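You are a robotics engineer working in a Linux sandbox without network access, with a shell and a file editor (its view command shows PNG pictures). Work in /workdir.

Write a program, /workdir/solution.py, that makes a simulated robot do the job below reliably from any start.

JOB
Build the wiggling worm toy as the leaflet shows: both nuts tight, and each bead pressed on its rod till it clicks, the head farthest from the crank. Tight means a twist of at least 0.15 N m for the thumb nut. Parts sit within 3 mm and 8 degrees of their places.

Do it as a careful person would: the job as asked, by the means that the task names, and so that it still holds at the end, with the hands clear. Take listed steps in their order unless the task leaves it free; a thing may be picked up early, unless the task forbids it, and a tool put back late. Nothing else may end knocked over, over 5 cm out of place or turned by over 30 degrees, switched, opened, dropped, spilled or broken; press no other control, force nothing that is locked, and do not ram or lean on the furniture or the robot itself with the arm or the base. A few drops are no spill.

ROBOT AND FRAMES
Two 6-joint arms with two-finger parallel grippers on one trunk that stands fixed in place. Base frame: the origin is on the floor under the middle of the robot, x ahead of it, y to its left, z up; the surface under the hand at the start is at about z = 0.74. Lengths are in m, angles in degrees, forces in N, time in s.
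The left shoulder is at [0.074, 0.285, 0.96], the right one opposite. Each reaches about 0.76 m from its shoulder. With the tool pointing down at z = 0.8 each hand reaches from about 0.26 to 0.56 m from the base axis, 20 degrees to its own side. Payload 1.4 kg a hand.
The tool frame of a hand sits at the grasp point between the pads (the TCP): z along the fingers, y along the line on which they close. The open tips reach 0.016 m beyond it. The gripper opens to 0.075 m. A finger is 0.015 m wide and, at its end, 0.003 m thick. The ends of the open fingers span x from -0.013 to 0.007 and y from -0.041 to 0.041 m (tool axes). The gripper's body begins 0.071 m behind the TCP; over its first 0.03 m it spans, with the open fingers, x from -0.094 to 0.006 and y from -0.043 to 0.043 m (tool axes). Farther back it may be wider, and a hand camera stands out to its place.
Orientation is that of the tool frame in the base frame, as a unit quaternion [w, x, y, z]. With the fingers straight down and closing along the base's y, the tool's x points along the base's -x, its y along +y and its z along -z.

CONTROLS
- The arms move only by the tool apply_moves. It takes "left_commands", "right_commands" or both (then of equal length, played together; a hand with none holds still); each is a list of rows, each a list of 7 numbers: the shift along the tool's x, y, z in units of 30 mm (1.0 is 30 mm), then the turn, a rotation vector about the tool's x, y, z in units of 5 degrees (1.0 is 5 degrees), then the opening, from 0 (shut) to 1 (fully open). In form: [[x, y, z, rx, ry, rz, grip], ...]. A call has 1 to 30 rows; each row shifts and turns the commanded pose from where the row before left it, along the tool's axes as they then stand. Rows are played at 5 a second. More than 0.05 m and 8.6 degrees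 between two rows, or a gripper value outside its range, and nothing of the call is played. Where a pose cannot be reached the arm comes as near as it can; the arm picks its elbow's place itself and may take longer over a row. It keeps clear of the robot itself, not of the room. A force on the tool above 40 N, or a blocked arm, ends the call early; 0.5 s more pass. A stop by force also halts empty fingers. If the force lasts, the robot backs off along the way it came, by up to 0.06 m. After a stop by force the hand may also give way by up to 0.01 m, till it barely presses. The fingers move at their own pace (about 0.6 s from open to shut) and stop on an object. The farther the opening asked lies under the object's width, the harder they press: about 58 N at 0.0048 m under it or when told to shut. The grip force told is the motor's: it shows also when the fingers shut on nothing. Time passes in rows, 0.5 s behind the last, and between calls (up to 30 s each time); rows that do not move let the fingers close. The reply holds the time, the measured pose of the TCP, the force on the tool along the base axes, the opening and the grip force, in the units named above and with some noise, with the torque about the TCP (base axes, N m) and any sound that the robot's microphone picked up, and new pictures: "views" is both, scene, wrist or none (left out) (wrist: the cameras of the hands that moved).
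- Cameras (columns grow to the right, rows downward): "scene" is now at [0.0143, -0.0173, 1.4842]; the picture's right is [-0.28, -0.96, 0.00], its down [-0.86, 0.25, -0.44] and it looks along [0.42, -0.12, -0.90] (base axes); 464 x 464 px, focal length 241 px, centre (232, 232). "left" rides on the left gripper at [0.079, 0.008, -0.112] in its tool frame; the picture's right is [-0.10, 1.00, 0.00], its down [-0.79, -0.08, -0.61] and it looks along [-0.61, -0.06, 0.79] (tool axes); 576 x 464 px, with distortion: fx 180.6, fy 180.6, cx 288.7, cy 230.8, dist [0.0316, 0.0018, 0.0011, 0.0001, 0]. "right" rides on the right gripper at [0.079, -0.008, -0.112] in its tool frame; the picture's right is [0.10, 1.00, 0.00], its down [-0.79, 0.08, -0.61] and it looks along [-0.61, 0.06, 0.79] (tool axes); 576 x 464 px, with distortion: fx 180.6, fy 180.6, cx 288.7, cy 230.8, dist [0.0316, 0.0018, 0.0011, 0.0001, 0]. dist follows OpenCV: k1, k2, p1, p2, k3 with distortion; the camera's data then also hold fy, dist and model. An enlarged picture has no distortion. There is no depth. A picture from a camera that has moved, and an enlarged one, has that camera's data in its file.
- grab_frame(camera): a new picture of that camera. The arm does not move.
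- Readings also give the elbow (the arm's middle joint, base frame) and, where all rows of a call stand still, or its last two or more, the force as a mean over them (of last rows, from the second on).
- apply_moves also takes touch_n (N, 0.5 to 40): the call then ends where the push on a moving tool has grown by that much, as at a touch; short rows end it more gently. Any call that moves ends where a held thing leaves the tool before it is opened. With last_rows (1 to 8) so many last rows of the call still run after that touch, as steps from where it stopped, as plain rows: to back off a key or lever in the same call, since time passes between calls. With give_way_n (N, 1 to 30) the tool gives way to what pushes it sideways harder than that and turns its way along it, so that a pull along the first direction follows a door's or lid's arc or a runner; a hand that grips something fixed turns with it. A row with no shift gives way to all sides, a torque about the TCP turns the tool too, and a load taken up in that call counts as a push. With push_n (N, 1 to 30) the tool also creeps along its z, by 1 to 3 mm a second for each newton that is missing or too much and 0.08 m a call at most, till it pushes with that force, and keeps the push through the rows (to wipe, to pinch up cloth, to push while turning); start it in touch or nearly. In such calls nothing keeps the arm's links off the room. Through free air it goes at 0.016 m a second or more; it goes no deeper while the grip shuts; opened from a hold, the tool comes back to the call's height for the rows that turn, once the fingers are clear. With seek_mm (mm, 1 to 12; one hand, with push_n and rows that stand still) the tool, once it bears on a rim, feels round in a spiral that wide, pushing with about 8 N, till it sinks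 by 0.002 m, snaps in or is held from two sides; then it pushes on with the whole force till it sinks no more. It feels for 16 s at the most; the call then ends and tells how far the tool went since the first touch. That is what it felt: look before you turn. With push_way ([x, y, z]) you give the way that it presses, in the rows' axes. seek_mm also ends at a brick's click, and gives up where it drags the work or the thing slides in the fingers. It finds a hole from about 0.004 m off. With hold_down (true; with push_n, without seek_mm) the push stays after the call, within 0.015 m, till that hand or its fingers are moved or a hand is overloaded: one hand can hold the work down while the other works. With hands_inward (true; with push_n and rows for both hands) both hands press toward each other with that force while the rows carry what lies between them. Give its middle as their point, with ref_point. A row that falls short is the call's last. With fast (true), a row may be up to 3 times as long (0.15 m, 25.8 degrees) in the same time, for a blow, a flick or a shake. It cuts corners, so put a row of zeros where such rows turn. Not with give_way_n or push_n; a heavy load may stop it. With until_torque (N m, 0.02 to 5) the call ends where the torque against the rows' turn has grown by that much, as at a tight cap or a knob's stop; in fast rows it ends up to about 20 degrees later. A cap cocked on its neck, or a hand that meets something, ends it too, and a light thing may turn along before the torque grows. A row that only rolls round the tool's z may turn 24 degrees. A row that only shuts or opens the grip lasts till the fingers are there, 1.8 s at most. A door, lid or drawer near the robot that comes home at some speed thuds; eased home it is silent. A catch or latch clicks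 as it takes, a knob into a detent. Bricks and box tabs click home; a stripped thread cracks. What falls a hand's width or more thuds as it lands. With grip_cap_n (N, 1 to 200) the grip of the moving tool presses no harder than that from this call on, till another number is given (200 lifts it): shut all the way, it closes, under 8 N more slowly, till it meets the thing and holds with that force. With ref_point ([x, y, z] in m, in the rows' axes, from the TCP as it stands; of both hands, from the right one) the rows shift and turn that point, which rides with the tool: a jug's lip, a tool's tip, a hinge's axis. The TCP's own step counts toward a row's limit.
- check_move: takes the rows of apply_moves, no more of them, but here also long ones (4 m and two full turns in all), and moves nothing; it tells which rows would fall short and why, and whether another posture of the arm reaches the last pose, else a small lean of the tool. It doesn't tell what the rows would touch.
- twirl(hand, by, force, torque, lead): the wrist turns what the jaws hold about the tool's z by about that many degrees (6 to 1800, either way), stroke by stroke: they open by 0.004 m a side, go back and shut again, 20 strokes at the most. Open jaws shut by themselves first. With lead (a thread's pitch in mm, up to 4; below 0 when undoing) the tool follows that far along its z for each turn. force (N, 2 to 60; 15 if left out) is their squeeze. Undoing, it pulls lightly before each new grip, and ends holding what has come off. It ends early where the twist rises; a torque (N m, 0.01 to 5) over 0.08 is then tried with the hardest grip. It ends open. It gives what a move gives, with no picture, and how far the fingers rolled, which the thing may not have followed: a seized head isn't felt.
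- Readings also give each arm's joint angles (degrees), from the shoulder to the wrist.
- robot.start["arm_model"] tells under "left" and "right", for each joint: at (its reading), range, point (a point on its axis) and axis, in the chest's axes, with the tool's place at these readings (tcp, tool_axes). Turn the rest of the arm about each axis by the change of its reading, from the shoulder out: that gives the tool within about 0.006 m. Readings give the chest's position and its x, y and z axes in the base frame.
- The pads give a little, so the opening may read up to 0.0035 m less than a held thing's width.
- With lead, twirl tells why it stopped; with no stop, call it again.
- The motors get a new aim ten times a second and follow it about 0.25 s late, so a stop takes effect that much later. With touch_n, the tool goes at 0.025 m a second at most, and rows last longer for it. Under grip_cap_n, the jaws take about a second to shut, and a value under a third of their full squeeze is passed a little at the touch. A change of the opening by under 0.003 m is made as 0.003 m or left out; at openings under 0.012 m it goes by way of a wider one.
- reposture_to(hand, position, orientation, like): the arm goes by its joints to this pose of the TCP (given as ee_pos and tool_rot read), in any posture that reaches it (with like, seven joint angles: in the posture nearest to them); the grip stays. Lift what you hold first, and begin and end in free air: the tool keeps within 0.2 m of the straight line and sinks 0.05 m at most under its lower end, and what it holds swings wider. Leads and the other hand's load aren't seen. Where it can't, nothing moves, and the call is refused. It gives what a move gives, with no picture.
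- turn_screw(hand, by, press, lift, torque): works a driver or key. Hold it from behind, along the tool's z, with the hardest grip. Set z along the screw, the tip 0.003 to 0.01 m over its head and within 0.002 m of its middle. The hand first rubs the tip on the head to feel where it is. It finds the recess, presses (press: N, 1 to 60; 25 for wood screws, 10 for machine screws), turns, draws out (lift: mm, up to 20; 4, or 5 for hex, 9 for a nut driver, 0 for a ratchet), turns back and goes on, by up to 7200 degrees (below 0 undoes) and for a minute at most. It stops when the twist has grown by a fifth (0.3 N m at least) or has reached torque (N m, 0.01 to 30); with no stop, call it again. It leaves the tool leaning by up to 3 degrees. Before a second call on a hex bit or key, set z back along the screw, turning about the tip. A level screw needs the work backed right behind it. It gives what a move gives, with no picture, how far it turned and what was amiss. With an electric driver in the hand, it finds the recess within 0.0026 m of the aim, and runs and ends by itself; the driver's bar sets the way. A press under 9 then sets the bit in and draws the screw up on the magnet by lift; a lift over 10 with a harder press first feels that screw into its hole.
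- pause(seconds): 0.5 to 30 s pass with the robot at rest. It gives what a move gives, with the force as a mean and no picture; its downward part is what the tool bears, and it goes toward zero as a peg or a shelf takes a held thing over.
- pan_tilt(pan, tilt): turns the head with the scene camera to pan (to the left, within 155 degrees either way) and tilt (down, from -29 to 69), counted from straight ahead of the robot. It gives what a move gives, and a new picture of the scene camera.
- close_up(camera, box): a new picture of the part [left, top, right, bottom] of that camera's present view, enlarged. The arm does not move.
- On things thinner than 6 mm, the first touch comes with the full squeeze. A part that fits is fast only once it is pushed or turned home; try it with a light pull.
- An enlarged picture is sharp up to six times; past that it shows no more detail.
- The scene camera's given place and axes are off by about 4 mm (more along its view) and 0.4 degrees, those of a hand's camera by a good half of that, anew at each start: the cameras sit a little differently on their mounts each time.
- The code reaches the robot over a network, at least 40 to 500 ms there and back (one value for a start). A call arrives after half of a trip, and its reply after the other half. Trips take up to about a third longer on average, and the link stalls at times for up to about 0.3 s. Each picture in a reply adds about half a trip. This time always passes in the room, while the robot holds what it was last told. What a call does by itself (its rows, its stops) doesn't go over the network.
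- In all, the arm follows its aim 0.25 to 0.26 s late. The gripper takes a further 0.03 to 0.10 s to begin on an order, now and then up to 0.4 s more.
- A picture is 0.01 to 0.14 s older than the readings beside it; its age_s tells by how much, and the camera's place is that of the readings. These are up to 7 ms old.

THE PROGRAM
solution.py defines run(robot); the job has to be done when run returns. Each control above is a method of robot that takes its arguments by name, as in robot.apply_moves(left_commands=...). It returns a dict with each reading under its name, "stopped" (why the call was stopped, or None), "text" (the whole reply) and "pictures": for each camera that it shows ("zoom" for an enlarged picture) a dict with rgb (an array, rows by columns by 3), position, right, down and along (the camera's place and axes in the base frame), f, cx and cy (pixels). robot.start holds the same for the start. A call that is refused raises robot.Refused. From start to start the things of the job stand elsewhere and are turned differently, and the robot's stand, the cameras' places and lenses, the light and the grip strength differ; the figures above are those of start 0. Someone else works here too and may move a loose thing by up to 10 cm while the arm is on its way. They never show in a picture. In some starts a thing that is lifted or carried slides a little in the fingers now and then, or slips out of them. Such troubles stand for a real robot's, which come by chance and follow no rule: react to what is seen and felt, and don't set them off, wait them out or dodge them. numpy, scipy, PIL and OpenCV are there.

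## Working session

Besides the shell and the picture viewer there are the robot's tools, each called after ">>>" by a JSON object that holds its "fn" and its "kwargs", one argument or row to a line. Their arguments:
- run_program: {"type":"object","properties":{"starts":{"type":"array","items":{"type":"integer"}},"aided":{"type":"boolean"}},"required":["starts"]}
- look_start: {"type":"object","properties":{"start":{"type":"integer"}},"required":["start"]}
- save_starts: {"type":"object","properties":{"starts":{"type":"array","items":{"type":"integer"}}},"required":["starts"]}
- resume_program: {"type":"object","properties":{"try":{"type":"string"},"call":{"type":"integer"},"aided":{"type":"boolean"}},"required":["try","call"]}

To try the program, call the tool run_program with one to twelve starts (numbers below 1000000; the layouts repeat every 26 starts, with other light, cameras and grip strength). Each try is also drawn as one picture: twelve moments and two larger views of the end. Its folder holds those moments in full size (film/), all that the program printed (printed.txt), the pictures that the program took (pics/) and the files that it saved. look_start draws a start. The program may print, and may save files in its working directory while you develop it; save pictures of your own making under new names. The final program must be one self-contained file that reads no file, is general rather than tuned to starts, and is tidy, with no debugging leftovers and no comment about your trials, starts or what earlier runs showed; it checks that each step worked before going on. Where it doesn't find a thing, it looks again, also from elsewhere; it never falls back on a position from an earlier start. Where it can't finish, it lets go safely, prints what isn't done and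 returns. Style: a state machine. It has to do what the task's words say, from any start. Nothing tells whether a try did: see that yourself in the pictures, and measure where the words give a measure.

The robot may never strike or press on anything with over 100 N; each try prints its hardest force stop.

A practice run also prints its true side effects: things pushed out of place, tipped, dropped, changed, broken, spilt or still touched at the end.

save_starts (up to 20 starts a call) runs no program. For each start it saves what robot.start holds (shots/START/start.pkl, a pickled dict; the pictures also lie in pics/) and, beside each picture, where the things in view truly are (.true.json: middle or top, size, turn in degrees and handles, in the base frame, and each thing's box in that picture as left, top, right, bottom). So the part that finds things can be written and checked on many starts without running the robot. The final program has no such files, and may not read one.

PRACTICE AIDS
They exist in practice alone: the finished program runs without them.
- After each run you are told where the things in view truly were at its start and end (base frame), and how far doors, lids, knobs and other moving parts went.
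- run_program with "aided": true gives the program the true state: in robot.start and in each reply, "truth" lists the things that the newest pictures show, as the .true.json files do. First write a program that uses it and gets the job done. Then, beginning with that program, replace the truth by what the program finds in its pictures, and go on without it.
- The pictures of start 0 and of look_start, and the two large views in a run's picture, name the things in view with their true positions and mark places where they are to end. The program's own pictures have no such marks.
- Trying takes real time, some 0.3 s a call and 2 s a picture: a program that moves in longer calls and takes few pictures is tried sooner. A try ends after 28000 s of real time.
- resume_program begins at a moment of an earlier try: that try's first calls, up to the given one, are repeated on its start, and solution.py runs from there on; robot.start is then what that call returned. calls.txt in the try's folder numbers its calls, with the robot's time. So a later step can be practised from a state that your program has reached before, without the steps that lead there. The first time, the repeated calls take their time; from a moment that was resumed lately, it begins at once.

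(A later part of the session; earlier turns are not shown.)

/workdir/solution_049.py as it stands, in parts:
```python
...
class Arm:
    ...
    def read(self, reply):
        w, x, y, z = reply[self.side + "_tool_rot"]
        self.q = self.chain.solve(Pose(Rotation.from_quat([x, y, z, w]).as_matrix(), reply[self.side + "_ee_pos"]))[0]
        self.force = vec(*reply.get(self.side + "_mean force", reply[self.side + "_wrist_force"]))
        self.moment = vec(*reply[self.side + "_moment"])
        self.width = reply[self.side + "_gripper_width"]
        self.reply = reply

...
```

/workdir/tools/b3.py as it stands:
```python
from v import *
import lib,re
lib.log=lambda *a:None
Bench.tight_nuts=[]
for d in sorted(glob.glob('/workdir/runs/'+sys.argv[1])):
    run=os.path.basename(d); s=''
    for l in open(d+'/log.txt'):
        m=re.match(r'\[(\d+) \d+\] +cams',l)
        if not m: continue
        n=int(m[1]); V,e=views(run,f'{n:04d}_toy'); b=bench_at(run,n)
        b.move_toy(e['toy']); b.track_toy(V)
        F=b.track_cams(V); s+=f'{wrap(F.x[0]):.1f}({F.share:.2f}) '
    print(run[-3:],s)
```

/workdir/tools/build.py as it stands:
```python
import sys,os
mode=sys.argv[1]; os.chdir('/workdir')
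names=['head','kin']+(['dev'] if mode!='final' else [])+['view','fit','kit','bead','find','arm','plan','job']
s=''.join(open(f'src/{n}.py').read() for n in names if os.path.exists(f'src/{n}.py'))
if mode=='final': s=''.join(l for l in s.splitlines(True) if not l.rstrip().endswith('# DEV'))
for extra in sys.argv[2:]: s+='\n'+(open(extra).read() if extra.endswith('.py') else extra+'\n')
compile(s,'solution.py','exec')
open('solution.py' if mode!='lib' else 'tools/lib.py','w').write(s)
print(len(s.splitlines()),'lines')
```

>>> {"fn": "run_program", "kwargs": {
  "starts": [286,287,288,289,290,291,292,293,294,295,296,297]
}}

```text
start 286: the program ran to its end; ended at 1980 s after 1451 calls; force stops 0; side effects: none; picture: runs/050_start286/film.png
truly, at the start (base frame, m): guide bar middle [0.215, -0.063, 0.758], turned -90.0 degrees; grass card middle [0.46, -0.063, 0.773], turned -90.0 degrees; push rod middle [0.27, 0.204, 0.791], turned -90.0 degrees; push rod middle [0.32, 0.204, 0.791], turned -90.0 degrees; push rod middle [0.37, 0.204, 0.791], turned -90.0 degrees; push rod middle [0.42, 0.204, 0.791], turned -90.0 degrees; push rod middle [0.27, 0.156, 0.791], turned -90.0 degrees; push rod middle [0.32, 0.156, 0.791], turned -90.0 degrees; push rod middle [0.37, 0.156, 0.791], turned -90.0 degrees; push rod middle [0.42, 0.156, 0.791], turned -90.0 degrees; thumb nut middle [0.277, -0.093, 0.755], turned 32.0 degrees; thumb nut middle [0.184, -0.257, 0.755], turned -65.0 degrees; head bead middle [0.346, -0.449, 0.753], turned 133.0 degrees; body bead middle [0.261, -0.27, 0.762], turned 123.0 degrees; body bead middle [0.43, -0.363, 0.762], turned -90.0 degrees; body bead middle [0.285, -0.16, 0.762], turned 21.0 degrees
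truly, at the end (base frame, m): guide bar middle [0.353, -0.062, 0.832], turned -91.0 degrees; grass card middle [0.32, -0.062, 0.784], turned -91.0 degrees; push rod middle [0.353, 0.013, 0.855], turned -106.0 degrees; push rod middle [0.355, 0.043, 0.857], turned -176.0 degrees; push rod middle [0.353, -0.017, 0.849], turned -118.0 degrees; push rod middle [0.352, -0.107, 0.854], turned -136.0 degrees; push rod middle [0.351, -0.168, 0.855], turned -113.0 degrees; push rod middle [0.353, -0.077, 0.848], turned -136.0 degrees; push rod middle [0.353, -0.046, 0.845], turned -97.0 degrees; push rod middle [0.352, -0.137, 0.857], turned -119.0 degrees; thumb nut middle [0.354, 0.084, 0.847], turned 55.0 degrees; thumb nut middle [0.35, -0.208, 0.847], turned 6.0 degrees; head bead middle [0.356, 0.043, 0.897], turned -92.0 degrees; body bead middle [0.354, -0.047, 0.885], turned 99.0 degrees; body bead middle [0.352, -0.078, 0.887], turned 18.0 degrees; body bead middle [0.353, -0.107, 0.893], turned -71.0 degrees
The toy is built.

start 287: the program ran to its end; ended at 1859 s after 1564 calls; force stops 1, the hardest at 40 N; side effects: none; picture: runs/050_start287/film.png
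truly, at the start (base frame, m): guide bar middle [0.364, -0.057, 0.758], turned 88.0 degrees; grass card middle [0.61, -0.113, 0.773], turned -90.0 degrees; push rod middle [0.42, 0.154, 0.791], turned -90.0 degrees; push rod middle [0.47, 0.154, 0.791], turned -90.0 degrees; push rod middle [0.52, 0.154, 0.791], turned -90.0 degrees; push rod middle [0.57, 0.154, 0.791], turned -90.0 degrees; push rod middle [0.42, 0.106, 0.791], turned -90.0 degrees; push rod middle [0.47, 0.106, 0.791], turned -90.0 degrees; push rod middle [0.52, 0.106, 0.791], turned -90.0 degrees; push rod middle [0.57, 0.106, 0.791], turned -90.0 degrees; thumb nut middle [0.428, -0.23, 0.755], turned -89.0 degrees; thumb nut middle [0.307, -0.227, 0.752], turned -8.0 degrees; head bead middle [0.607, -0.423, 0.762], turned 87.0 degrees; body bead middle [0.421, -0.121, 0.762], turned -6.0 degrees; body bead middle [0.668, -0.415, 0.762], turned -148.0 degrees; body bead middle [0.406, -0.303, 0.762], turned -75.0 degrees
truly, at the end (base frame, m): guide bar middle [0.503, -0.105, 0.832], turned 88.0 degrees; grass card middle [0.471, -0.104, 0.784], turned -92.0 degrees; push rod middle [0.502, -0.15, 0.853], turned -137.0 degrees; push rod middle [0.503, -0.12, 0.847], turned -119.0 degrees; push rod middle [0.503, -0.091, 0.846], turned -119.0 degrees; push rod middle [0.505, -0.06, 0.849], turned -131.0 degrees; push rod middle [0.499, -0.21, 0.855], turned -137.0 degrees; push rod middle [0.499, -0.18, 0.857], turned -135.0 degrees; push rod middle [0.505, -0.031, 0.855], turned -97.0 degrees; push rod middle [0.508, 0.0, 0.857], turned -16.0 degrees; thumb nut middle [0.508, 0.041, 0.847], turned -85.0 degrees; thumb nut middle [0.498, -0.251, 0.847], turned -87.0 degrees; head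 bead middle [0.509, 0.0, 0.897], turned -92.0 degrees; body bead middle [0.504, -0.031, 0.895], turned -1.0 degrees; body bead middle [0.498, -0.18, 0.897], turned -47.0 degrees; body bead middle [0.502, -0.15, 0.893], turned -29.0 degrees
The toy is built.

start 288: the program ran to its end; ended at 2538 s after 1634 calls; force stops 0; side effects: none; picture: runs/050_start288/film.png
truly, at the start (base frame, m): guide bar middle [0.315, -0.063, 0.758], turned -90.0 degrees; grass card middle [0.56, -0.063, 0.773], turned -90.0 degrees; push rod middle [0.37, 0.204, 0.791], turned -90.0 degrees; push rod middle [0.42, 0.204, 0.791], turned -90.0 degrees; push rod middle [0.47, 0.204, 0.791], turned -90.0 degrees; push rod middle [0.52, 0.204, 0.791], turned -90.0 degrees; push rod middle [0.37, 0.156, 0.791], turned -90.0 degrees; push rod middle [0.42, 0.156, 0.791], turned -90.0 degrees; push rod middle [0.47, 0.156, 0.791], turned -90.0 degrees; push rod middle [0.52, 0.156, 0.791], turned -90.0 degrees; thumb nut middle [0.257, 0.048, 0.752], turned -163.0 degrees; thumb nut middle [0.252, -0.164, 0.746], turned 134.0 degrees; head bead middle [0.575, -0.445, 0.753], turned -39.0 degrees; body bead middle [0.279, -0.302, 0.762], turned 29.0 degrees; body bead middle [0.53, -0.363, 0.762], turned -90.0 degrees; body bead middle [0.363, -0.223, 0.762], turned -81.0 degrees
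truly, at the end (base frame, m): guide bar middle [0.454, -0.055, 0.832], turned -91.0 degrees; grass card middle [0.422, -0.054, 0.784], turned -91.0 degrees; push rod middle [0.454, 0.05, 0.857], turned -13.0 degrees; push rod middle [0.455, 0.019, 0.854], turned -107.0 degrees; push rod middle [0.454, -0.011, 0.848], turned -106.0 degrees; push rod middle [0.455, -0.069, 0.848], turned -113.0 degrees; push rod middle [0.453, -0.16, 0.854], turned -135.0 degrees; push rod middle [0.453, -0.13, 0.857], turned -119.0 degrees; push rod middle [0.454, -0.04, 0.845], turned -105.0 degrees; push rod middle [0.454, -0.101, 0.854], turned -127.0 degrees; thumb nut middle [0.455, 0.092, 0.847], turned 67.0 degrees; thumb nut middle [0.453, -0.2, 0.847], turned 110.0 degrees; head bead middle [0.453, 0.05, 0.897], turned -92.0 degrees; body bead middle [0.454, -0.04, 0.885], turned 149.0 degrees; body bead middle [0.454, -0.011, 0.888], turned 16.0 degrees; body bead middle [0.453, -0.16, 0.894], turned -13.0 degrees
The toy is built.

start 289: the program ran to its end; ended at 1947 s after 1565 calls; force stops 0; side effects: none; picture: runs/050_start289/film.png
truly, at the start (base frame, m): guide bar middle [0.365, -0.113, 0.758], turned -90.0 degrees; grass card middle [0.61, -0.113, 0.773], turned -90.0 degrees; push rod middle [0.42, 0.154, 0.791], turned -90.0 degrees; push rod middle [0.47, 0.154, 0.791], turned -90.0 degrees; push rod middle [0.52, 0.154, 0.791], turned -90.0 degrees; push rod middle [0.57, 0.154, 0.791], turned -90.0 degrees; push rod middle [0.42, 0.106, 0.791], turned -90.0 degrees; push rod middle [0.47, 0.106, 0.791], turned -90.0 degrees; push rod middle [0.52, 0.106, 0.791], turned -90.0 degrees; push rod middle [0.57, 0.106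, 0.791], turned -90.0 degrees; thumb nut middle [0.307, -0.144, 0.752], turned 114.0 degrees; thumb nut middle [0.412, -0.302, 0.755], turned -62.0 degrees; head bead middle [0.567, -0.435, 0.762], turned 17.0 degrees; body bead middle [0.35, -0.339, 0.762], turned -157.0 degrees; body bead middle [0.622, -0.413, 0.762], turned -77.0 degrees; body bead middle [0.326, -0.407, 0.762], turned -161.0 degrees
truly, at the end (base frame, m): guide bar middle [0.508, -0.108, 0.832], turned -88.0 degrees; grass card middle [0.475, -0.108, 0.784], turned -89.0 degrees; push rod middle [0.509, -0.152, 0.854], turned -120.0 degrees; push rod middle [0.509, -0.122, 0.848], turned -126.0 degrees; push rod middle [0.507, -0.093, 0.845], turned -131.0 degrees; push rod middle [0.506, -0.063, 0.848], turned -108.0 degrees; push rod middle [0.51, -0.213, 0.854], turned -133.0 degrees; push rod middle [0.509, -0.182, 0.857], turned -131.0 degrees; push rod middle [0.505, -0.033, 0.854], turned -104.0 degrees; push rod middle [0.504, -0.003, 0.857], turned 56.0 degrees; thumb nut middle [0.511, -0.253, 0.847], turned 38.0 degrees; thumb nut middle [0.503, 0.039, 0.847], turned -51.0 degrees; head bead middle [0.502, -0.003, 0.897], turned -86.0 degrees; body bead middle [0.506, -0.093, 0.885], turned -97.0 degrees; body bead middle [0.509, -0.122, 0.888], turned 21.0 degrees; body bead middle [0.509, -0.15, 0.894], turned -127.0 degrees
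The toy is built.

start 290: the program ran to its end; ended at 1945 s after 1644 calls; force stops 0; side effects: none; picture: runs/050_start290/film.png
truly, at the start (base frame, m): guide bar middle [0.306, 0.125, 0.755], turned -90.0 degrees; grass card middle [0.61, 0.037, 0.773], turned -90.0 degrees; push rod middle [0.42, 0.304, 0.791], turned -90.0 degrees; push rod middle [0.47, 0.304, 0.791], turned -90.0 degrees; push rod middle [0.52, 0.304, 0.791], turned -90.0 degrees; push rod middle [0.57, 0.304, 0.791], turned -90.0 degrees; push rod middle [0.42, 0.256, 0.791], turned -90.0 degrees; push rod middle [0.47, 0.256, 0.791], turned -90.0 degrees; push rod middle [0.52, 0.256, 0.791], turned -90.0 degrees; push rod middle [0.57, 0.256, 0.791], turned -90.0 degrees; thumb nut middle [0.427, -0.027, 0.755], turned -107.0 degrees; thumb nut middle [0.357, -0.099, 0.755], turned 82.0 degrees; head bead middle [0.553, -0.309, 0.753], turned -49.0 degrees; body bead middle [0.423, 0.044, 0.762], turned -41.0 degrees; body bead middle [0.58, -0.263, 0.762], turned -90.0 degrees; body bead middle [0.403, -0.222, 0.762], turned 77.0 degrees
truly, at the end (base frame, m): guide bar middle [0.497, 0.042, 0.832], turned -92.0 degrees; grass card middle [0.466, 0.042, 0.784], turned -92.0 degrees; push rod middle [0.499, 0.117, 0.854], turned -103.0 degrees; push rod middle [0.498, 0.056, 0.845], turned -106.0 degrees; push rod middle [0.494, -0.033, 0.857], turned -123.0 degrees; push rod middle [0.494, -0.064, 0.854], turned -135.0 degrees; push rod middle [0.5, 0.147, 0.857], turned -162.0 degrees; push rod middle [0.498, 0.086, 0.848], turned -107.0 degrees; push rod middle [0.498, 0.027, 0.848], turned -107.0 degrees; push rod middle [0.496, -0.003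, 0.854], turned -127.0 degrees; thumb nut middle [0.502, 0.188, 0.847], turned -69.0 degrees; thumb nut middle [0.494, -0.104, 0.847], turned 51.0 degrees; head bead middle [0.499, 0.147, 0.897], turned -90.0 degrees; body bead middle [0.5, 0.056, 0.885], turned -71.0 degrees; body bead middle [0.498, 0.085, 0.888], turned -16.0 degrees; body bead middle [0.494, -0.064, 0.894], turned 108.0 degrees
The toy is built.

start 291: the program ran to its end; ended at 2183 s after 1556 calls; force stops 0; side effects: none; picture: runs/050_start291/film.png
truly, at the start (base frame, m): guide bar middle [0.293, -0.073, 0.758], turned -91.0 degrees; grass card middle [0.56, -0.063, 0.773], turned -90.0 degrees; push rod middle [0.37, 0.204, 0.791], turned -90.0 degrees; push rod middle [0.42, 0.204, 0.791], turned -90.0 degrees; push rod middle [0.47, 0.204, 0.791], turned -90.0 degrees; push rod middle [0.52, 0.204, 0.791], turned -90.0 degrees; push rod middle [0.37, 0.156, 0.791], turned -90.0 degrees; push rod middle [0.42, 0.156, 0.791], turned -90.0 degrees; push rod middle [0.47, 0.156, 0.791], turned -90.0 degrees; push rod middle [0.52, 0.156, 0.791], turned -90.0 degrees; thumb nut middle [0.344, -0.023, 0.755], turned 165.0 degrees; thumb nut middle [0.345, -0.264, 0.755], turned 78.0 degrees; head bead middle [0.338, -0.372, 0.762], turned 135.0 degrees; body bead middle [0.369, -0.161, 0.762], turned 84.0 degrees; body bead middle [0.53, -0.363, 0.762], turned -90.0 degrees; body bead middle [0.606, -0.351, 0.762], turned 35.0 degrees
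truly, at the end (base frame, m): guide bar middle [0.456, -0.056, 0.832], turned -90.0 degrees; grass card middle [0.424, -0.056, 0.784], turned -90.0 degrees; push rod middle [0.454, 0.049, 0.857], turned -77.0 degrees; push rod middle [0.455, 0.019, 0.854], turned -110.0 degrees; push rod middle [0.457, -0.04, 0.845], turned -104.0 degrees; push rod middle [0.457, -0.101, 0.854], turned -127.0 degrees; push rod middle [0.456, -0.16, 0.854], turned -135.0 degrees; push rod middle [0.455, -0.01, 0.848], turned -86.0 degrees; push rod middle [0.456, -0.071, 0.848], turned -118.0 degrees; push rod middle [0.455, -0.131, 0.857], turned -119.0 degrees; thumb nut middle [0.455, 0.091, 0.847], turned -170.0 degrees; thumb nut middle [0.457, -0.201, 0.847], turned 82.0 degrees; head bead middle [0.453, 0.049, 0.897], turned -90.0 degrees; body bead middle [0.458, -0.04, 0.885], turned 86.0 degrees; body bead middle [0.453, -0.01, 0.888], turned 3.0 degrees; body bead middle [0.458, -0.1, 0.894], turned 68.0 degrees
The toy is built.

start 292: the program ran to its end; ended at 2353 s after 2035 calls; force stops 0; side effects: none; picture: runs/050_start292/film.png
truly, at the start (base frame, m): guide bar middle [0.353, -0.019, 0.758], turned 89.0 degrees; grass card middle [0.61, -0.113, 0.773], turned -90.0 degrees; push rod middle [0.42, 0.154, 0.791], turned -90.0 degrees; push rod middle [0.47, 0.154, 0.791], turned -90.0 degrees; push rod middle [0.52, 0.154, 0.791], turned -90.0 degrees; push rod middle [0.57, 0.154, 0.791], turned -90.0 degrees; push rod middle [0.42, 0.106, 0.791], turned -90.0 degrees; push rod middle [0.47, 0.106, 0.791], turned -90.0 degrees; push rod middle [0.52, 0.106, 0.791], turned -90.0 degrees; push rod middle [0.57, 0.106,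 0.791], turned -90.0 degrees; thumb nut middle [0.32, -0.22, 0.755], turned 172.0 degrees; thumb nut middle [0.433, -0.054, 0.755], turned 30.0 degrees; head bead middle [0.632, -0.485, 0.753], turned -167.0 degrees; body bead middle [0.334, -0.313, 0.762], turned -31.0 degrees; body bead middle [0.58, -0.413, 0.762], turned -90.0 degrees; body bead middle [0.43, -0.134, 0.762], turned -114.0 degrees
truly, at the end (base frame, m): guide bar middle [0.506, -0.106, 0.832], turned 92.0 degrees; grass card middle [0.474, -0.107, 0.784], turned -88.0 degrees; push rod middle [0.508, -0.151, 0.855], turned -129.0 degrees; push rod middle [0.506, -0.12, 0.849], turned -104.0 degrees; push rod middle [0.506, -0.091, 0.845], turned -120.0 degrees; push rod middle [0.504, -0.061, 0.848], turned -119.0 degrees; push rod middle [0.509, -0.21, 0.853], turned -118.0 degrees; push rod middle [0.507, -0.181, 0.857], turned -138.0 degrees; push rod middle [0.503, -0.031, 0.853], turned -103.0 degrees; push rod middle [0.502, -0.001, 0.857], turned 128.0 degrees; thumb nut middle [0.51, -0.251, 0.847], turned -142.0 degrees; thumb nut middle [0.5, 0.041, 0.847], turned 40.0 degrees; head bead middle [0.5, -0.001, 0.897], turned -82.0 degrees; body bead middle [0.507, -0.091, 0.885], turned 27.0 degrees; body bead middle [0.506, -0.181, 0.897], turned -1.0 degrees; body bead middle [0.508, -0.151, 0.894], turned -122.0 degrees
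The toy is built.

start 293: the program ran to its end; ended at 1792 s after 1451 calls; force stops 0; side effects: none; picture: runs/050_start293/film.png
truly, at the start (base frame, m): guide bar middle [0.315, -0.013, 0.758], turned -90.0 degrees; grass card middle [0.56, -0.013, 0.773], turned -90.0 degrees; push rod middle [0.37, 0.254, 0.791], turned -90.0 degrees; push rod middle [0.42, 0.254, 0.791], turned -90.0 degrees; push rod middle [0.47, 0.254, 0.791], turned -90.0 degrees; push rod middle [0.52, 0.254, 0.791], turned -90.0 degrees; push rod middle [0.37, 0.206, 0.791], turned -90.0 degrees; push rod middle [0.42, 0.206, 0.791], turned -90.0 degrees; push rod middle [0.47, 0.206, 0.791], turned -90.0 degrees; push rod middle [0.52, 0.206, 0.791], turned -90.0 degrees; thumb nut middle [0.26, -0.038, 0.753], turned 81.0 degrees; thumb nut middle [0.259, 0.01, 0.753], turned 126.0 degrees; head bead middle [0.612, -0.358, 0.754], turned -116.0 degrees; body bead middle [0.36, -0.267, 0.762], turned 64.0 degrees; body bead middle [0.547, -0.316, 0.762], turned -110.0 degrees; body bead middle [0.287, -0.228, 0.762], turned 58.0 degrees
truly, at the end (base frame, m): guide bar middle [0.455, -0.01, 0.832], turned -90.0 degrees; grass card middle [0.422, -0.011, 0.784], turned -90.0 degrees; push rod middle [0.455, 0.095, 0.857], turned -95.0 degrees; push rod middle [0.454, 0.034, 0.848], turned -105.0 degrees; push rod middle [0.455, -0.025, 0.848], turned -115.0 degrees; push rod middle [0.455, -0.116, 0.855], turned -135.0 degrees; push rod middle [0.453, 0.065, 0.855], turned -81.0 degrees; push rod middle [0.455, 0.004, 0.845], turned -103.0 degrees; push rod middle [0.454, -0.054, 0.854], turned -105.0 degrees; push rod middle [0.456, -0.085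, 0.857], turned -121.0 degrees; thumb nut middle [0.453, 0.136, 0.847], turned -50.0 degrees; thumb nut middle [0.456, -0.156, 0.847], turned -112.0 degrees; head bead middle [0.455, 0.095, 0.897], turned -90.0 degrees; body bead middle [0.453, -0.054, 0.893], turned 93.0 degrees; body bead middle [0.454, 0.033, 0.888], turned -20.0 degrees; body bead middle [0.454, -0.116, 0.894], turned 41.0 degrees
The toy is built.

start 294: the program ran to its end; ended at 2062 s after 1532 calls; force stops 0; side effects: none; picture: runs/050_start294/film.png
truly, at the start (base frame, m): guide bar middle [0.265, 0.094, 0.758], turned -93.0 degrees; grass card middle [0.51, 0.037, 0.773], turned -90.0 degrees; push rod middle [0.32, 0.304, 0.791], turned -90.0 degrees; push rod middle [0.37, 0.304, 0.791], turned -90.0 degrees; push rod middle [0.42, 0.304, 0.791], turned -90.0 degrees; push rod middle [0.47, 0.304, 0.791], turned -90.0 degrees; push rod middle [0.32, 0.256, 0.791], turned -90.0 degrees; push rod middle [0.37, 0.256, 0.791], turned -90.0 degrees; push rod middle [0.42, 0.256, 0.791], turned -90.0 degrees; push rod middle [0.47, 0.256, 0.791], turned -90.0 degrees; thumb nut middle [0.209, 0.084, 0.753], turned 101.0 degrees; thumb nut middle [0.276, -0.137, 0.755], turned 62.0 degrees; head bead middle [0.222, -0.357, 0.753], turned 164.0 degrees; body bead middle [0.59, -0.22, 0.762], turned -93.0 degrees; body bead middle [0.48, -0.263, 0.762], turned -90.0 degrees; body bead middle [0.196, -0.195, 0.753], turned 111.0 degrees
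truly, at the end (base frame, m): guide bar middle [0.406, 0.04, 0.832], turned -88.0 degrees; grass card middle [0.374, 0.039, 0.784], turned -88.0 degrees; push rod middle [0.401, 0.145, 0.857], turned 150.0 degrees; push rod middle [0.406, 0.055, 0.845], turned -108.0 degrees; push rod middle [0.408, -0.004, 0.855], turned -114.0 degrees; push rod middle [0.409, -0.065, 0.853], turned -132.0 degrees; push rod middle [0.403, 0.115, 0.853], turned -81.0 degrees; push rod middle [0.404, 0.086, 0.848], turned -104.0 degrees; push rod middle [0.407, 0.025, 0.849], turned -103.0 degrees; push rod middle [0.41, -0.034, 0.857], turned -133.0 degrees; thumb nut middle [0.411, -0.106, 0.847], turned 39.0 degrees; thumb nut middle [0.4, 0.186, 0.847], turned 113.0 degrees; head bead middle [0.401, 0.145, 0.897], turned -87.0 degrees; body bead middle [0.408, -0.003, 0.894], turned -87.0 degrees; body bead middle [0.406, 0.025, 0.888], turned -1.0 degrees; body bead middle [0.409, -0.064, 0.893], turned 55.0 degrees
The toy is built.

start 295: the program ran to its end; ended at 3036 s after 1801 calls; force stops 0; side effects: none; picture: runs/050_start295/film.png
truly, at the start (base frame, m): guide bar middle [0.415, -0.063, 0.758], turned -90.0 degrees; grass card middle [0.66, -0.063, 0.773], turned -90.0 degrees; push rod middle [0.47, 0.204, 0.791], turned -90.0 degrees; push rod middle [0.52, 0.204, 0.791], turned -90.0 degrees; push rod middle [0.57, 0.204, 0.791], turned -90.0 degrees; push rod middle [0.62, 0.204, 0.791], turned -90.0 degrees; push rod middle [0.47, 0.156, 0.791], turned -90.0 degrees; push rod middle [0.52, 0.156, 0.791], turned -90.0 degrees; push rod middle [0.57, 0.156, 0.791], turned -90.0 degrees; thumb nut middle [0.48, -0.048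, 0.755], turned -168.0 degrees; thumb nut middle [0.357, -0.084, 0.752], turned -154.0 degrees; head bead middle [0.561, -0.465, 0.753], turned 171.0 degrees; body bead middle [0.462, -0.331, 0.762], turned -93.0 degrees; body bead middle [0.63, -0.363, 0.762], turned -90.0 degrees; body bead middle [0.352, -0.231, 0.753], turned 53.0 degrees; body bead middle [0.442, -0.408, 0.754], turned 110.0 degrees
truly, at the end (base frame, m): guide bar middle [0.552, -0.055, 0.832], turned -88.0 degrees; grass card middle [0.52, -0.056, 0.784], turned -88.0 degrees; push rod middle [0.55, -0.01, 0.848], turned -109.0 degrees; push rod middle [0.552, -0.039, 0.845], turned -103.0 degrees; push rod middle [0.552, -0.07, 0.849], turned -133.0 degrees; push rod middle [0.548, 0.02, 0.853], turned -103.0 degrees; push rod middle [0.555, -0.159, 0.853], turned -112.0 degrees; push rod middle [0.555, -0.129, 0.857], turned -120.0 degrees; push rod middle [0.554, -0.1, 0.855], turned -100.0 degrees; push rod middle [0.549, 0.05, 0.857], turned -126.0 degrees; thumb nut middle [0.547, 0.092, 0.847], turned -126.0 degrees; thumb nut middle [0.557, -0.2, 0.847], turned 128.0 degrees; head bead middle [0.55, 0.05, 0.897], turned -92.0 degrees; body bead middle [0.552, -0.039, 0.885], turned -48.0 degrees; body bead middle [0.55, -0.011, 0.887], turned -21.0 degrees; body bead middle [0.554, -0.101, 0.894], turned 117.0 degrees
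The toy is built.

start 296: the program ran to its end; ended at 2193 s after 1540 calls; force stops 0; side effects: none; picture: runs/050_start296/film.png
truly, at the start (base frame, m): guide bar middle [0.34, -0.07, 0.758], turned 79.0 degrees; grass card middle [0.61, -0.113, 0.773], turned -90.0 degrees; push rod middle [0.42, 0.154, 0.791], turned -90.0 degrees; push rod middle [0.47, 0.154, 0.791], turned -90.0 degrees; push rod middle [0.52, 0.154, 0.791], turned -90.0 degrees; push rod middle [0.57, 0.154, 0.791], turned -90.0 degrees; push rod middle [0.42, 0.106, 0.791], turned -90.0 degrees; push rod middle [0.47, 0.106, 0.791], turned -90.0 degrees; push rod middle [0.52, 0.106, 0.791], turned -90.0 degrees; push rod middle [0.57, 0.106, 0.791], turned -90.0 degrees; thumb nut middle [0.423, -0.068, 0.755], turned 90.0 degrees; thumb nut middle [0.423, -0.023, 0.755], turned 86.0 degrees; head bead middle [0.515, -0.413, 0.762], turned -90.0 degrees; body bead middle [0.33, -0.387, 0.762], turned 161.0 degrees; body bead middle [0.598, -0.412, 0.762], turned -143.0 degrees; body bead middle [0.319, -0.3, 0.762], turned -65.0 degrees
truly, at the end (base frame, m): guide bar middle [0.508, -0.107, 0.832], turned 91.0 degrees; grass card middle [0.476, -0.108, 0.784], turned -89.0 degrees; push rod middle [0.509, -0.153, 0.854], turned -111.0 degrees; push rod middle [0.509, -0.121, 0.848], turned -119.0 degrees; push rod middle [0.507, -0.092, 0.845], turned -120.0 degrees; push rod middle [0.507, -0.062, 0.848], turned -118.0 degrees; push rod middle [0.509, -0.212, 0.854], turned -134.0 degrees; push rod middle [0.508, -0.182, 0.857], turned -135.0 degrees; push rod middle [0.506, -0.033, 0.854], turned -105.0 degrees; push rod middle [0.506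, -0.002, 0.857], turned 166.0 degrees; thumb nut middle [0.505, 0.039, 0.847], turned 98.0 degrees; thumb nut middle [0.511, -0.253, 0.847], turned 42.0 degrees; head bead middle [0.505, -0.002, 0.897], turned -88.0 degrees; body bead middle [0.506, -0.092, 0.885], turned -126.0 degrees; body bead middle [0.509, -0.12, 0.888], turned -52.0 degrees; body bead middle [0.509, -0.212, 0.893], turned -32.0 degrees
The toy is built.

start 297: the program ran to its end; ended at 2088 s after 1513 calls; force stops 0; side effects: none; picture: runs/050_start297/film.png
truly, at the start (base frame, m): guide bar middle [0.231, 0.019, 0.758], turned -98.0 degrees; grass card middle [0.51, -0.063, 0.773], turned -90.0 degrees; push rod middle [0.32, 0.204, 0.791], turned -90.0 degrees; push rod middle [0.37, 0.204, 0.791], turned -90.0 degrees; push rod middle [0.42, 0.204, 0.791], turned -90.0 degrees; push rod middle [0.47, 0.204, 0.791], turned -90.0 degrees; push rod middle [0.32, 0.156, 0.791], turned -90.0 degrees; push rod middle [0.37, 0.156, 0.791], turned -90.0 degrees; push rod middle [0.42, 0.156, 0.791], turned -90.0 degrees; push rod middle [0.47, 0.156, 0.791], turned -90.0 degrees; thumb nut middle [0.387, -0.252, 0.755], turned -86.0 degrees; thumb nut middle [0.208, -0.219, 0.752], turned 79.0 degrees; head bead middle [0.415, -0.363, 0.762], turned -90.0 degrees; body bead middle [0.234, -0.357, 0.762], turned 15.0 degrees; body bead middle [0.48, -0.363, 0.762], turned -90.0 degrees; body bead middle [0.336, -0.313, 0.762], turned -148.0 degrees
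truly, at the end (base frame, m): guide bar middle [0.407, -0.06, 0.832], turned -89.0 degrees; grass card middle [0.375, -0.061, 0.784], turned -89.0 degrees; push rod middle [0.405, 0.044, 0.857], turned 178.0 degrees; push rod middle [0.405, 0.014, 0.853], turned -104.0 degrees; push rod middle [0.406, -0.016, 0.847], turned -108.0 degrees; push rod middle [0.407, -0.076, 0.849], turned -134.0 degrees; push rod middle [0.407, -0.165, 0.853], turned -119.0 degrees; push rod middle [0.407, -0.135, 0.857], turned -134.0 degrees; push rod middle [0.407, -0.045, 0.846], turned -119.0 degrees; push rod middle [0.408, -0.105, 0.855], turned -118.0 degrees; thumb nut middle [0.405, 0.086, 0.847], turned -98.0 degrees; thumb nut middle [0.408, -0.206, 0.847], turned -6.0 degrees; head bead middle [0.403, 0.044, 0.897], turned -89.0 degrees; body bead middle [0.408, -0.105, 0.895], turned 151.0 degrees; body bead middle [0.407, -0.076, 0.888], turned -26.0 degrees; body bead middle [0.408, -0.045, 0.885], turned -83.0 degrees
The toy is built.
```

```bash
cd /workdir; python3 - <<'E'
s=open('tools/end46.py').read()
a=s.index('D={'); b=s.index('ys=105')
D='''D={
286:"353 -62 832 320 -62 784 353 13 855 355 43 857 353 -17 849 352 -107 854 351 -168 855 353 -77 848 353 -46 845 352 -137 857 354 84 847 350 -208 847 356 43 897 354 -47 885 352 -78 887 353 -107 893",
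287:"503 -105 832 471 -104 784 502 -150 853 503 -120 847 503 -91 846 505 -60 849 499 -210 855 499 -180 857 505 -31 855 508 0 857 508 41 847 498 -251 847 509 0 897 504 -31 895 498 -180 897 502 -150 893",
288:"454 -55 832 422 -54 784 454 50 857 455 19 854 454 -11 848 455 -69 848 453 -160 854 453 -130 857 454 -40 845 454 -101 854 455 92 847 453 -200 847 453 50 897 454 -40 885 454 -11 888 453 -160 894",
289:"508 -108 832 475 -108 784 509 -152 854 509 -122 848 507 -93 845 506 -63 848 510 -213 854 509 -182 857 505 -33 854 504 -3 857 511 -253 847 503 39 847 502 -3 897 506 -93 885 509 -122 888 509 -150 894",
290:"497 42 832 466 42 784 499 117 854 498 56 845 494 -33 857 494 -64 854 500 147 857 498 86 848 498 27 848 496 -3 854 502 188 847 494 -104 847 499 147 897 500 56 885 498 85 888 494 -64 894",
291:"456 -56 832 424 -56 784 454 49 857 455 19 854 457 -40 845 457 -101 854 456 -160 854 455 -10 848 456 -71 848 455 -131 857 455 91 847 457 -201 847 453 49 897 458 -40 885 453 -10 888 458 -100 894",
292:"506 -106 832 474 -107 784 508 -151 855 506 -120 849 506 -91 845 504 -61 848 509 -210 853 507 -181 857 503 -31 853 502 -1 857 510 -251 847 500 41 847 500 -1 897 507 -91 885 506 -181 897 508 -151 894",
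293:"455 -10 832 422 -11 784 455 95 857 454 34 848 455 -25 848 455 -116 855 453 65 855 455 4 845 454 -54 854 456 -85 857 453 136 847 456 -156 847 455 95 897 453 -54 893 454 33 888 454 -116 894",
294:"406 40 832 374 39 784 401 145 857 406 55 845 408 -4 855 409 -65 853 403 115 853 404 86 848 407 25 849 410 -34 857 411 -106 847 400 186 847 401 145 897 408 -3 894 406 25 888 409 -64 893",
295:"552 -55 832 520 -56 784 550 -10 848 552 -39 845 552 -70 849 548 20 853 555 -159 853 555 -129 857 554 -100 855 549 50 857 547 92 847 557 -200 847 550 50 897 552 -39 885 550 -11 887 554 -101 894",
296:"508 -107 832 476 -108 784 509 -153 854 509 -121 848 507 -92 845 507 -62 848 509 -212 854 508 -182 857 506 -33 854 506 -2 857 505 39 847 511 -253 847 505 -2 897 506 -92 885 509 -120 888 509 -212 893",
297:"407 -60 832 375 -61 784 405 44 857 405 14 853 406 -16 847 407 -76 849 407 -165 853 407 -135 857 407 -45 846 408 -105 855 405 86 847 408 -206 847 403 44 897 408 -105 895 407 -76 888 408 -45 885"}
'''
open('tools/end50.py','w').write(s[:a]+D+s[b:])
E
python3 tools/end50.py; python3 tools/ends.py '050_*'; cat tools/ends.py; grep -n -i "force" runs/050_start287/calls.txt | grep -i stop | cut -c1-250 | head -3; head -3 runs/050_start287/calls.txt | cut -c1-200
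```

```text
286 bar-nuts [1. 0.] | frame: rods 1.6 [2.6 1.8 1.2 1.8] | bar: rods 1.5 [1.6 0.8 1.5 0.9]
287 bar-nuts [0. 0.] | frame: rods 1.5 [2.4 2.2 2.5 0.9] | bar: rods 1.5 [2.4 2.2 2.5 0.9]
288 bar-nuts [ 0. -1.] | frame: rods 2.1 [2.  1.  2.  1.1] | bar: rods 1.5 [1.7 0.3 1.1 0.4]
289 bar-nuts [ 1. -1.] | frame: rods 1.6 [2.4 1.2 1.6 2.1] | bar: rods 1.4 [3.1 1.6 1.2 3. ]
290 bar-nuts [-1. -0.] | frame: rods 1.9 [1.9 1.9 2.4 1.6] | bar: rods 1.4 [0.9 2.8 2.  1.1]
291 bar-nuts [-0. -1.] | frame: rods 1.8 [2.5 2.1 2.7 1.7] | bar: rods 1.5 [2.3 2.3 2.9 2. ]
292 bar-nuts [ 1. -1.] | frame: rods 2.0 [1.7 2.7 1.9 1.8] | bar: rods 1.6 [2.4 1.5 2.6 0.5]
293 bar-nuts [ 0.5 -0. ] | frame: rods 1.6 [1.6 2.3 2.  1.9] | bar: rods 1.8 [1.1 2.7 2.1 2.3]
294 bar-nuts [ 0.5 -0. ] | frame: rods 1.9 [0.6 2.1 0.3 1.2] | bar: rods 1.5 [1.1 2.  0.6 1.5]
295 bar-nuts [-0. -1.] | frame: rods 2.0 [1.9 0.6 2.1 2.1] | bar: rods 1.7 [1.6 1.2 1.3 1.2]
296 bar-nuts [0. 0.] | frame: rods 1.5 [0.9 1.7 2.1 1.4] | bar: rods 1.5 [0.9 1.7 2.1 1.4]
297 bar-nuts [ 0.5 -0. ] | frame: rods 1.6 [2.6 1.7 1.1 1.7] | bar: rods 1.9 [3.1 1.4 1.1 1.2]
import sys,glob,os
sys.path.insert(0,'/workdir/tools')
from d import *
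ims=[];lab=[]
for r in sorted(glob.glob('/workdir/runs/'+sys.argv[1])):
    fs=sorted(glob.glob(r+'/pics/*_zoom.png'),key=lambda f:int(os.path.basename(f).split('_')[0]))
    sq=[f for f in fs[-30:] if Image.open(f).size==(464,464)][-2:]
    a=[np.array(Image.open(f).convert('RGB'))[90:400] for f in sq[::-1]]
    ims.append(np.hstack(a)); lab.append(r[-8:]+' '+os.path.basename(sq[-1]))
mont(ims,2,0.85,labels=lab)
1 4.9 s apply_moves
2 7.5 s apply_moves
3 8.8 s pan_tilt
```

View /workdir/v/a.png

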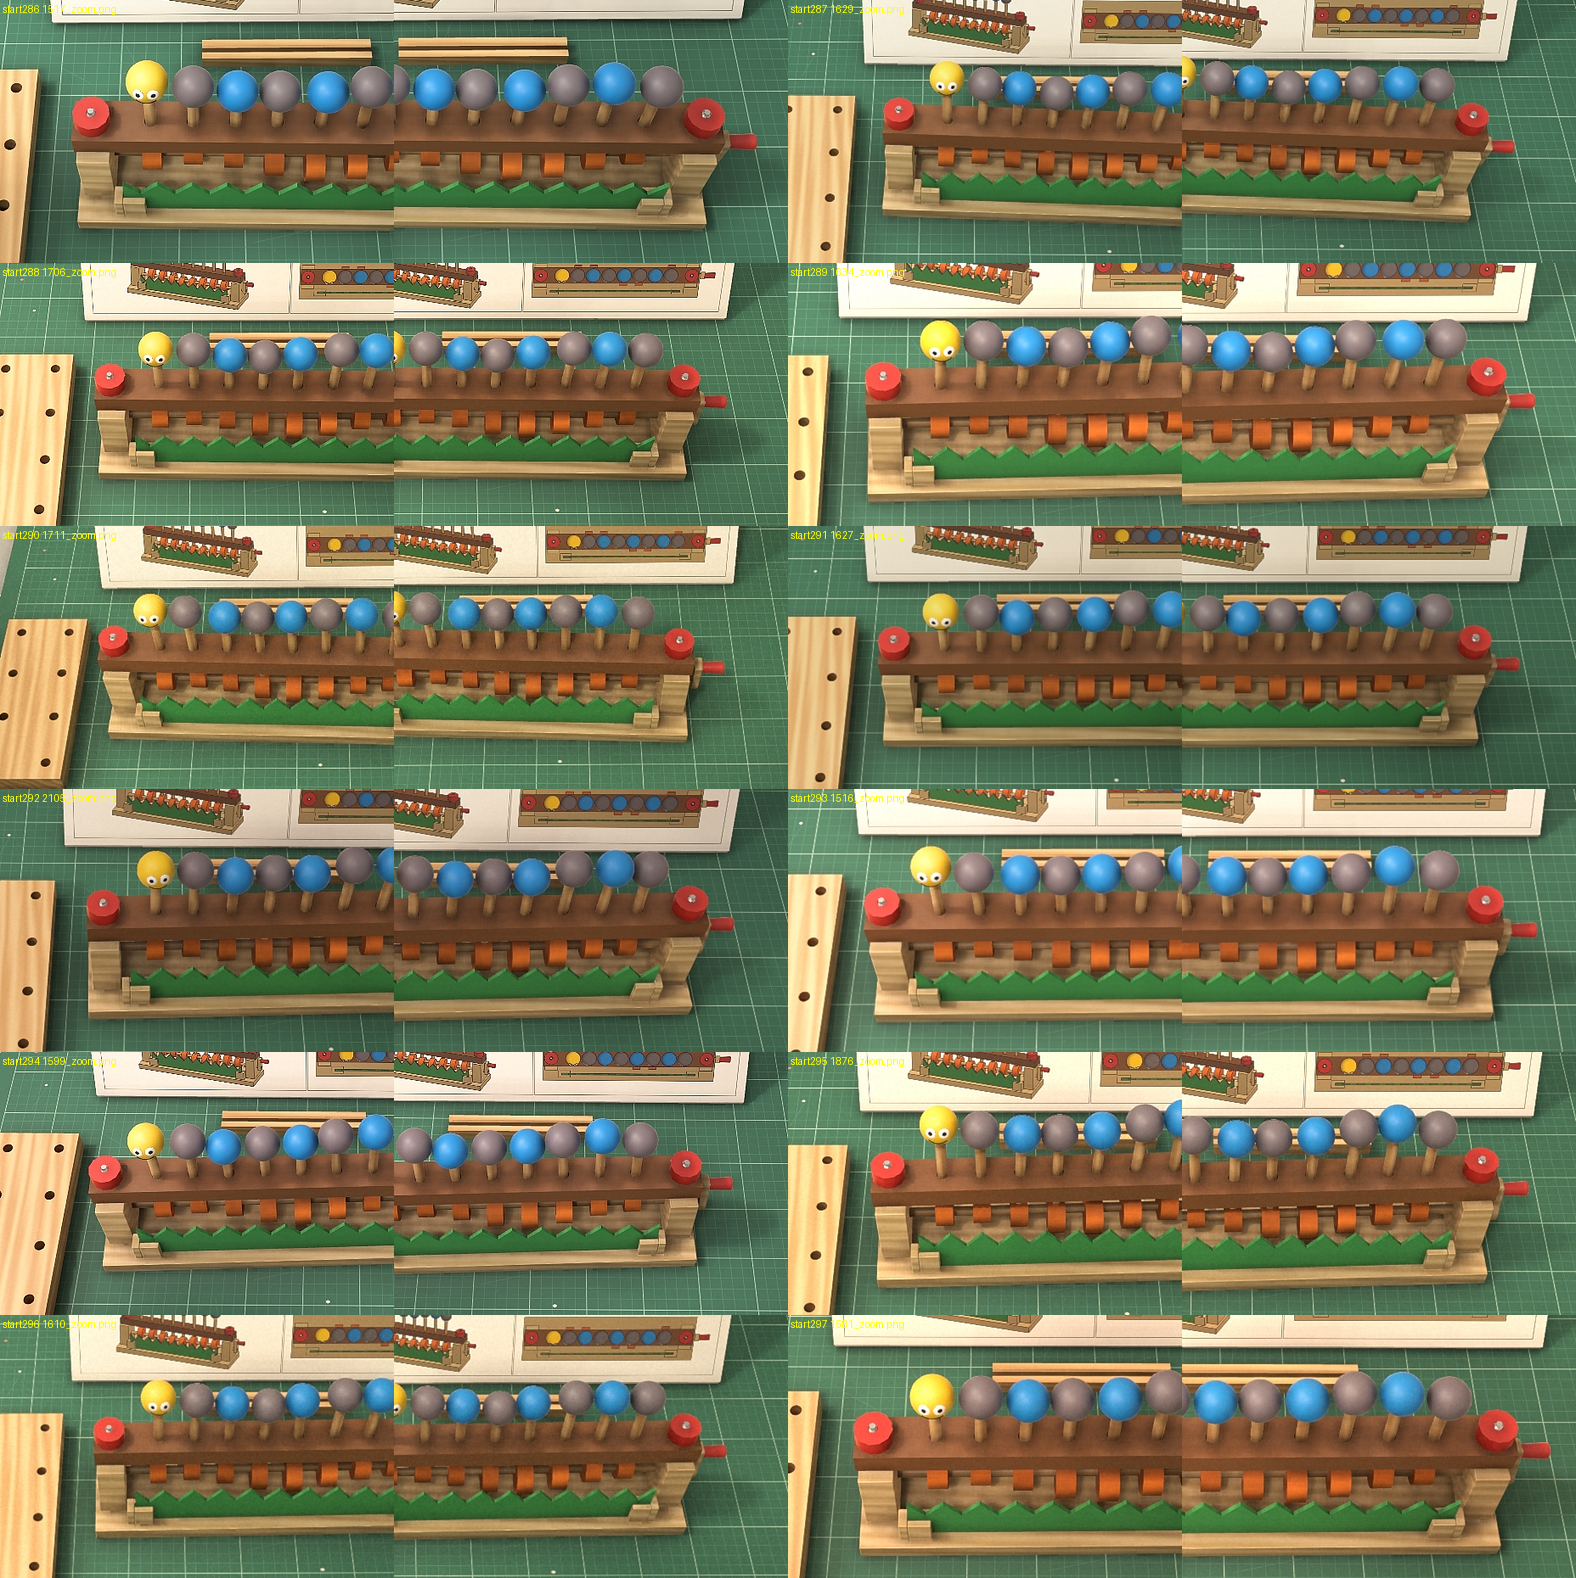

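```bash
cd /workdir; ls runs/050_start287 ; ls runs/050_start287/film; awk '{ $1=""; $2=""; print}' runs/050_start287/calls.txt | sort | uniq -c | sort -rn | head -5; cat tools/b2.py | head -40; grep -h -i "TEXT.*force" runs/04[0137]_*/log.txt runs/039_*/log.txt | cut -c1-160 | head -8
```

```text
calls.txt
film
film.png
pics
printed.txt
solution.py
00_0s.png
01_58s.png
02_112s.png
03_181s.png
04_284s.png
05_442s.png
06_611s.png
07_802s.png
08_990s.png
09_1223s.png
10_1510s.png
11_1859s.png
    852   s apply_moves
    711   s close_up
      1   s pan_tilt
from v import *
import lib,json,io,contextlib
from PIL import Image
lib.log=lambda *a:None
with contextlib.redirect_stdout(io.StringIO()): from end46 import D
np.set_printoptions(precision=2)
def pic(f,gain=1.0):
    J=json.load(open(f[:-4]+'.json')); J['rgb']=np.array(Image.open(f).convert('RGB')); return View(J,gain)
ALL=[]
for s,t in D.items():
    r=f'/workdir/runs/046_start{s}'; first=pic(r+'/pics/000_scene.png')
    grey=first.img[(first.val>0.15)&(first.val<0.92)&~first.mat_mask()]+0.1; gain=WARM_WHITE/np.median(grey/grey[:,1:2],0)
    fs=sorted(glob.glob(r+'/pics/*_zoom.png'),key=lambda f:int(os.path.basename(f).split('_')[0]))
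    S=[pic(f,gain) for f in fs[1:7]]
    P=np.array(t.split(),float).reshape(-1,3)/1e3; n=P[10:12]; n=n[np.argsort(-n[:,1])]
    toy=Pose(swing(EY,n[0]-n[1]),vec(*P[0][:2],MAT_Z))
    H=Head.__new__(Head); H.pose=S[0].told; H.place=lambda v:setattr(v,'pose',H.pose) or v
    mat=H.locate(S,find_mat(S,toy.p))
    sq=[f for f in fs[-30:] if Image.open(f).size==(464,464)][-2:]
    V=[H.place(pic(f,gain)) for f in sq]
    b=Bench(toy)
    for k,p in STEPS: b.parts.append(Part(k,b.home(k,p)[0],p))
    b.track_toy(V); b.track_toy(V); b.tight_nuts=[b.fitted('nut',k) for k in (0,1)]
    for nut in b.tight_nuts:
        nut.pose=max((b.fit(V,'nut',nut.pose.turned(turn(EZ,a)),WIDE,mm(2,2,0),(0,0,15)) for a in (0,10,20)),key=lambda f:f.share).pose
    b.track_toy(V); b.track_cams(V)
    for nut in b.tight_nuts: b.confirm(V,nut)
    sw=np.array([b.sway(V,p) for p in sorted(b.parts[12:],key=lambda p:p.place)])@b.toy.R*1e3
    print(s,'phase %.1f'%b.phase,np.linalg.norm(sw,axis=1))
    L=(P[12:]-n.mean(0))@toy.R*1e3
    for p in L:
        i=int(round((105-p[1])/30)); e=sw[i,:2]-(p[0],p[1]-105+30*i); ALL.append((i,*e)); print('    ',i,sw[i],e)
A=np.array(ALL); print(A[:,1:].mean(0),A[:,1:].std(0)); print('head',A[A[:,0]==0,1:].mean(0),A[A[:,0]==0,1:].std(0))
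for k,I in (('grey',(1,3,5,7)),('blue',(2,4,6))): m=np.isin(A[:,0],I); print(k,m.sum(),A[m,1:].mean(0),A[m,1:].std(0))
[288 465]    TEXT stopped in row 2 (right hand): the force on the tool passed its limit at 40 N (the readings are from after the stop); the commanded pose is no
```

```bash
cd /workdir && python3 tools/build.py lib >/dev/null; cmp solution.py solution_049.py && echo same; cd tools; sed -e 's/end46/end50/; s/046_start/050_start/; s/; print(.    .,i,sw\[i\],e)//' -e "s/print(s,'phase %.1f'%b.phase,/face=pose_by_eyes(V[1],b.fitted('head',0).pose.p); print(s,'phase %.1f'%b.phase,'gaze %.1f'%(heading(b.toy.inv()@face) if face else 99),'toy %.1f'%heading(toy),/" b2.py > b3.py; python3 b3.py; cd ..; grep -l -i "TEXT.*force" runs/04[0137]_*/log.txt runs/039_*/log.txt
```

```text
same
286 phase -3.8 gaze -0.7 toy -0.8 [2.17 1.08 1.04 1.7  1.69 1.01 0.81 2.23]
287 phase -8.0 gaze 0.4 toy -2.0 [2.11 1.77 1.2  1.1  1.19 0.82 1.93 1.17]
288 phase 2.5 gaze -1.2 toy -0.4 [1.51 1.28 1.3  0.48 0.95 2.3  1.54 0.62]
289 phase 3.4 gaze 2.4 toy 1.6 [1.77 0.94 1.44 1.2  1.32 2.35 1.88 1.53]
290 phase -3.1 gaze 2.7 toy -1.6 [1.54 1.25 2.01 1.69 1.36 1.01 2.15 1.51]
291 phase -0.5 gaze -0.2 toy 0.4 [2.08 2.02 2.29 2.4  1.31 1.93 1.5  0.94]
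292 phase 7.9 gaze 6.2 toy 2.0 [1.01 1.   1.74 2.48 1.83 1.54 1.8  1.43]
293 phase -3.0 gaze -0.2 toy 0.6 [1.98 1.85 1.95 1.4  0.77 2.32 1.66 1.75]
294 phase 7.7 gaze 1.2 toy 2.2 [0.36 1.95 2.   1.73 0.87 2.01 2.44 0.73]
295 phase 5.0 gaze -3.3 toy 2.0 [2.04 0.85 1.84 1.57 1.01 2.12 2.39 1.64]
296 phase 4.2 gaze 0.8 toy 1.2 [1.09 2.19 1.29 1.87 2.   1.74 2.44 0.73]
297 phase 10.3 gaze 0.2 toy 0.6 [1.86 1.81 2.04 1.92 1.4  1.57 0.9  2.29]
[0.13 0.  ] [0.39 0.46]
head [0.24 0.2 ] [0.32 0.46]
grey 24 [ 0.12 -0.07] [0.42 0.46]
blue 12 [ 0.03 -0.06] [0.37 0.38]
runs/043_start131/log.txt
```

```bash
cd /workdir; tools/l1 043_start131 278 294 " look |placed|seen| toy " 170 | cut -c1-1500; python3 tools/build.py dev
```

```text
279 CHOOSE [('nut', 1)]; 279 APPROACH ; 280 plan right 2.32 at [-203.3 -118.56 4.41] [28. 12. 164. -27. 96. -50.] pitch [17.66 27.51] ; 284 TAKE ; 288 TEXT stopped in row 2 (right hand): the force on the tool passed its limit at 40 N (the readings are from after the stop); the commanded pose is now the measure; 291 gripped 24.0 [-1.48 0.23 0.19] 55.9; 294 in hand [-0.07 -0.06 0.68] [-1.05 0.71 -0.5] [0.11 0.26 -1.08] 0.99 104 0.99; 294 INSERT ; 
2774 lines
```

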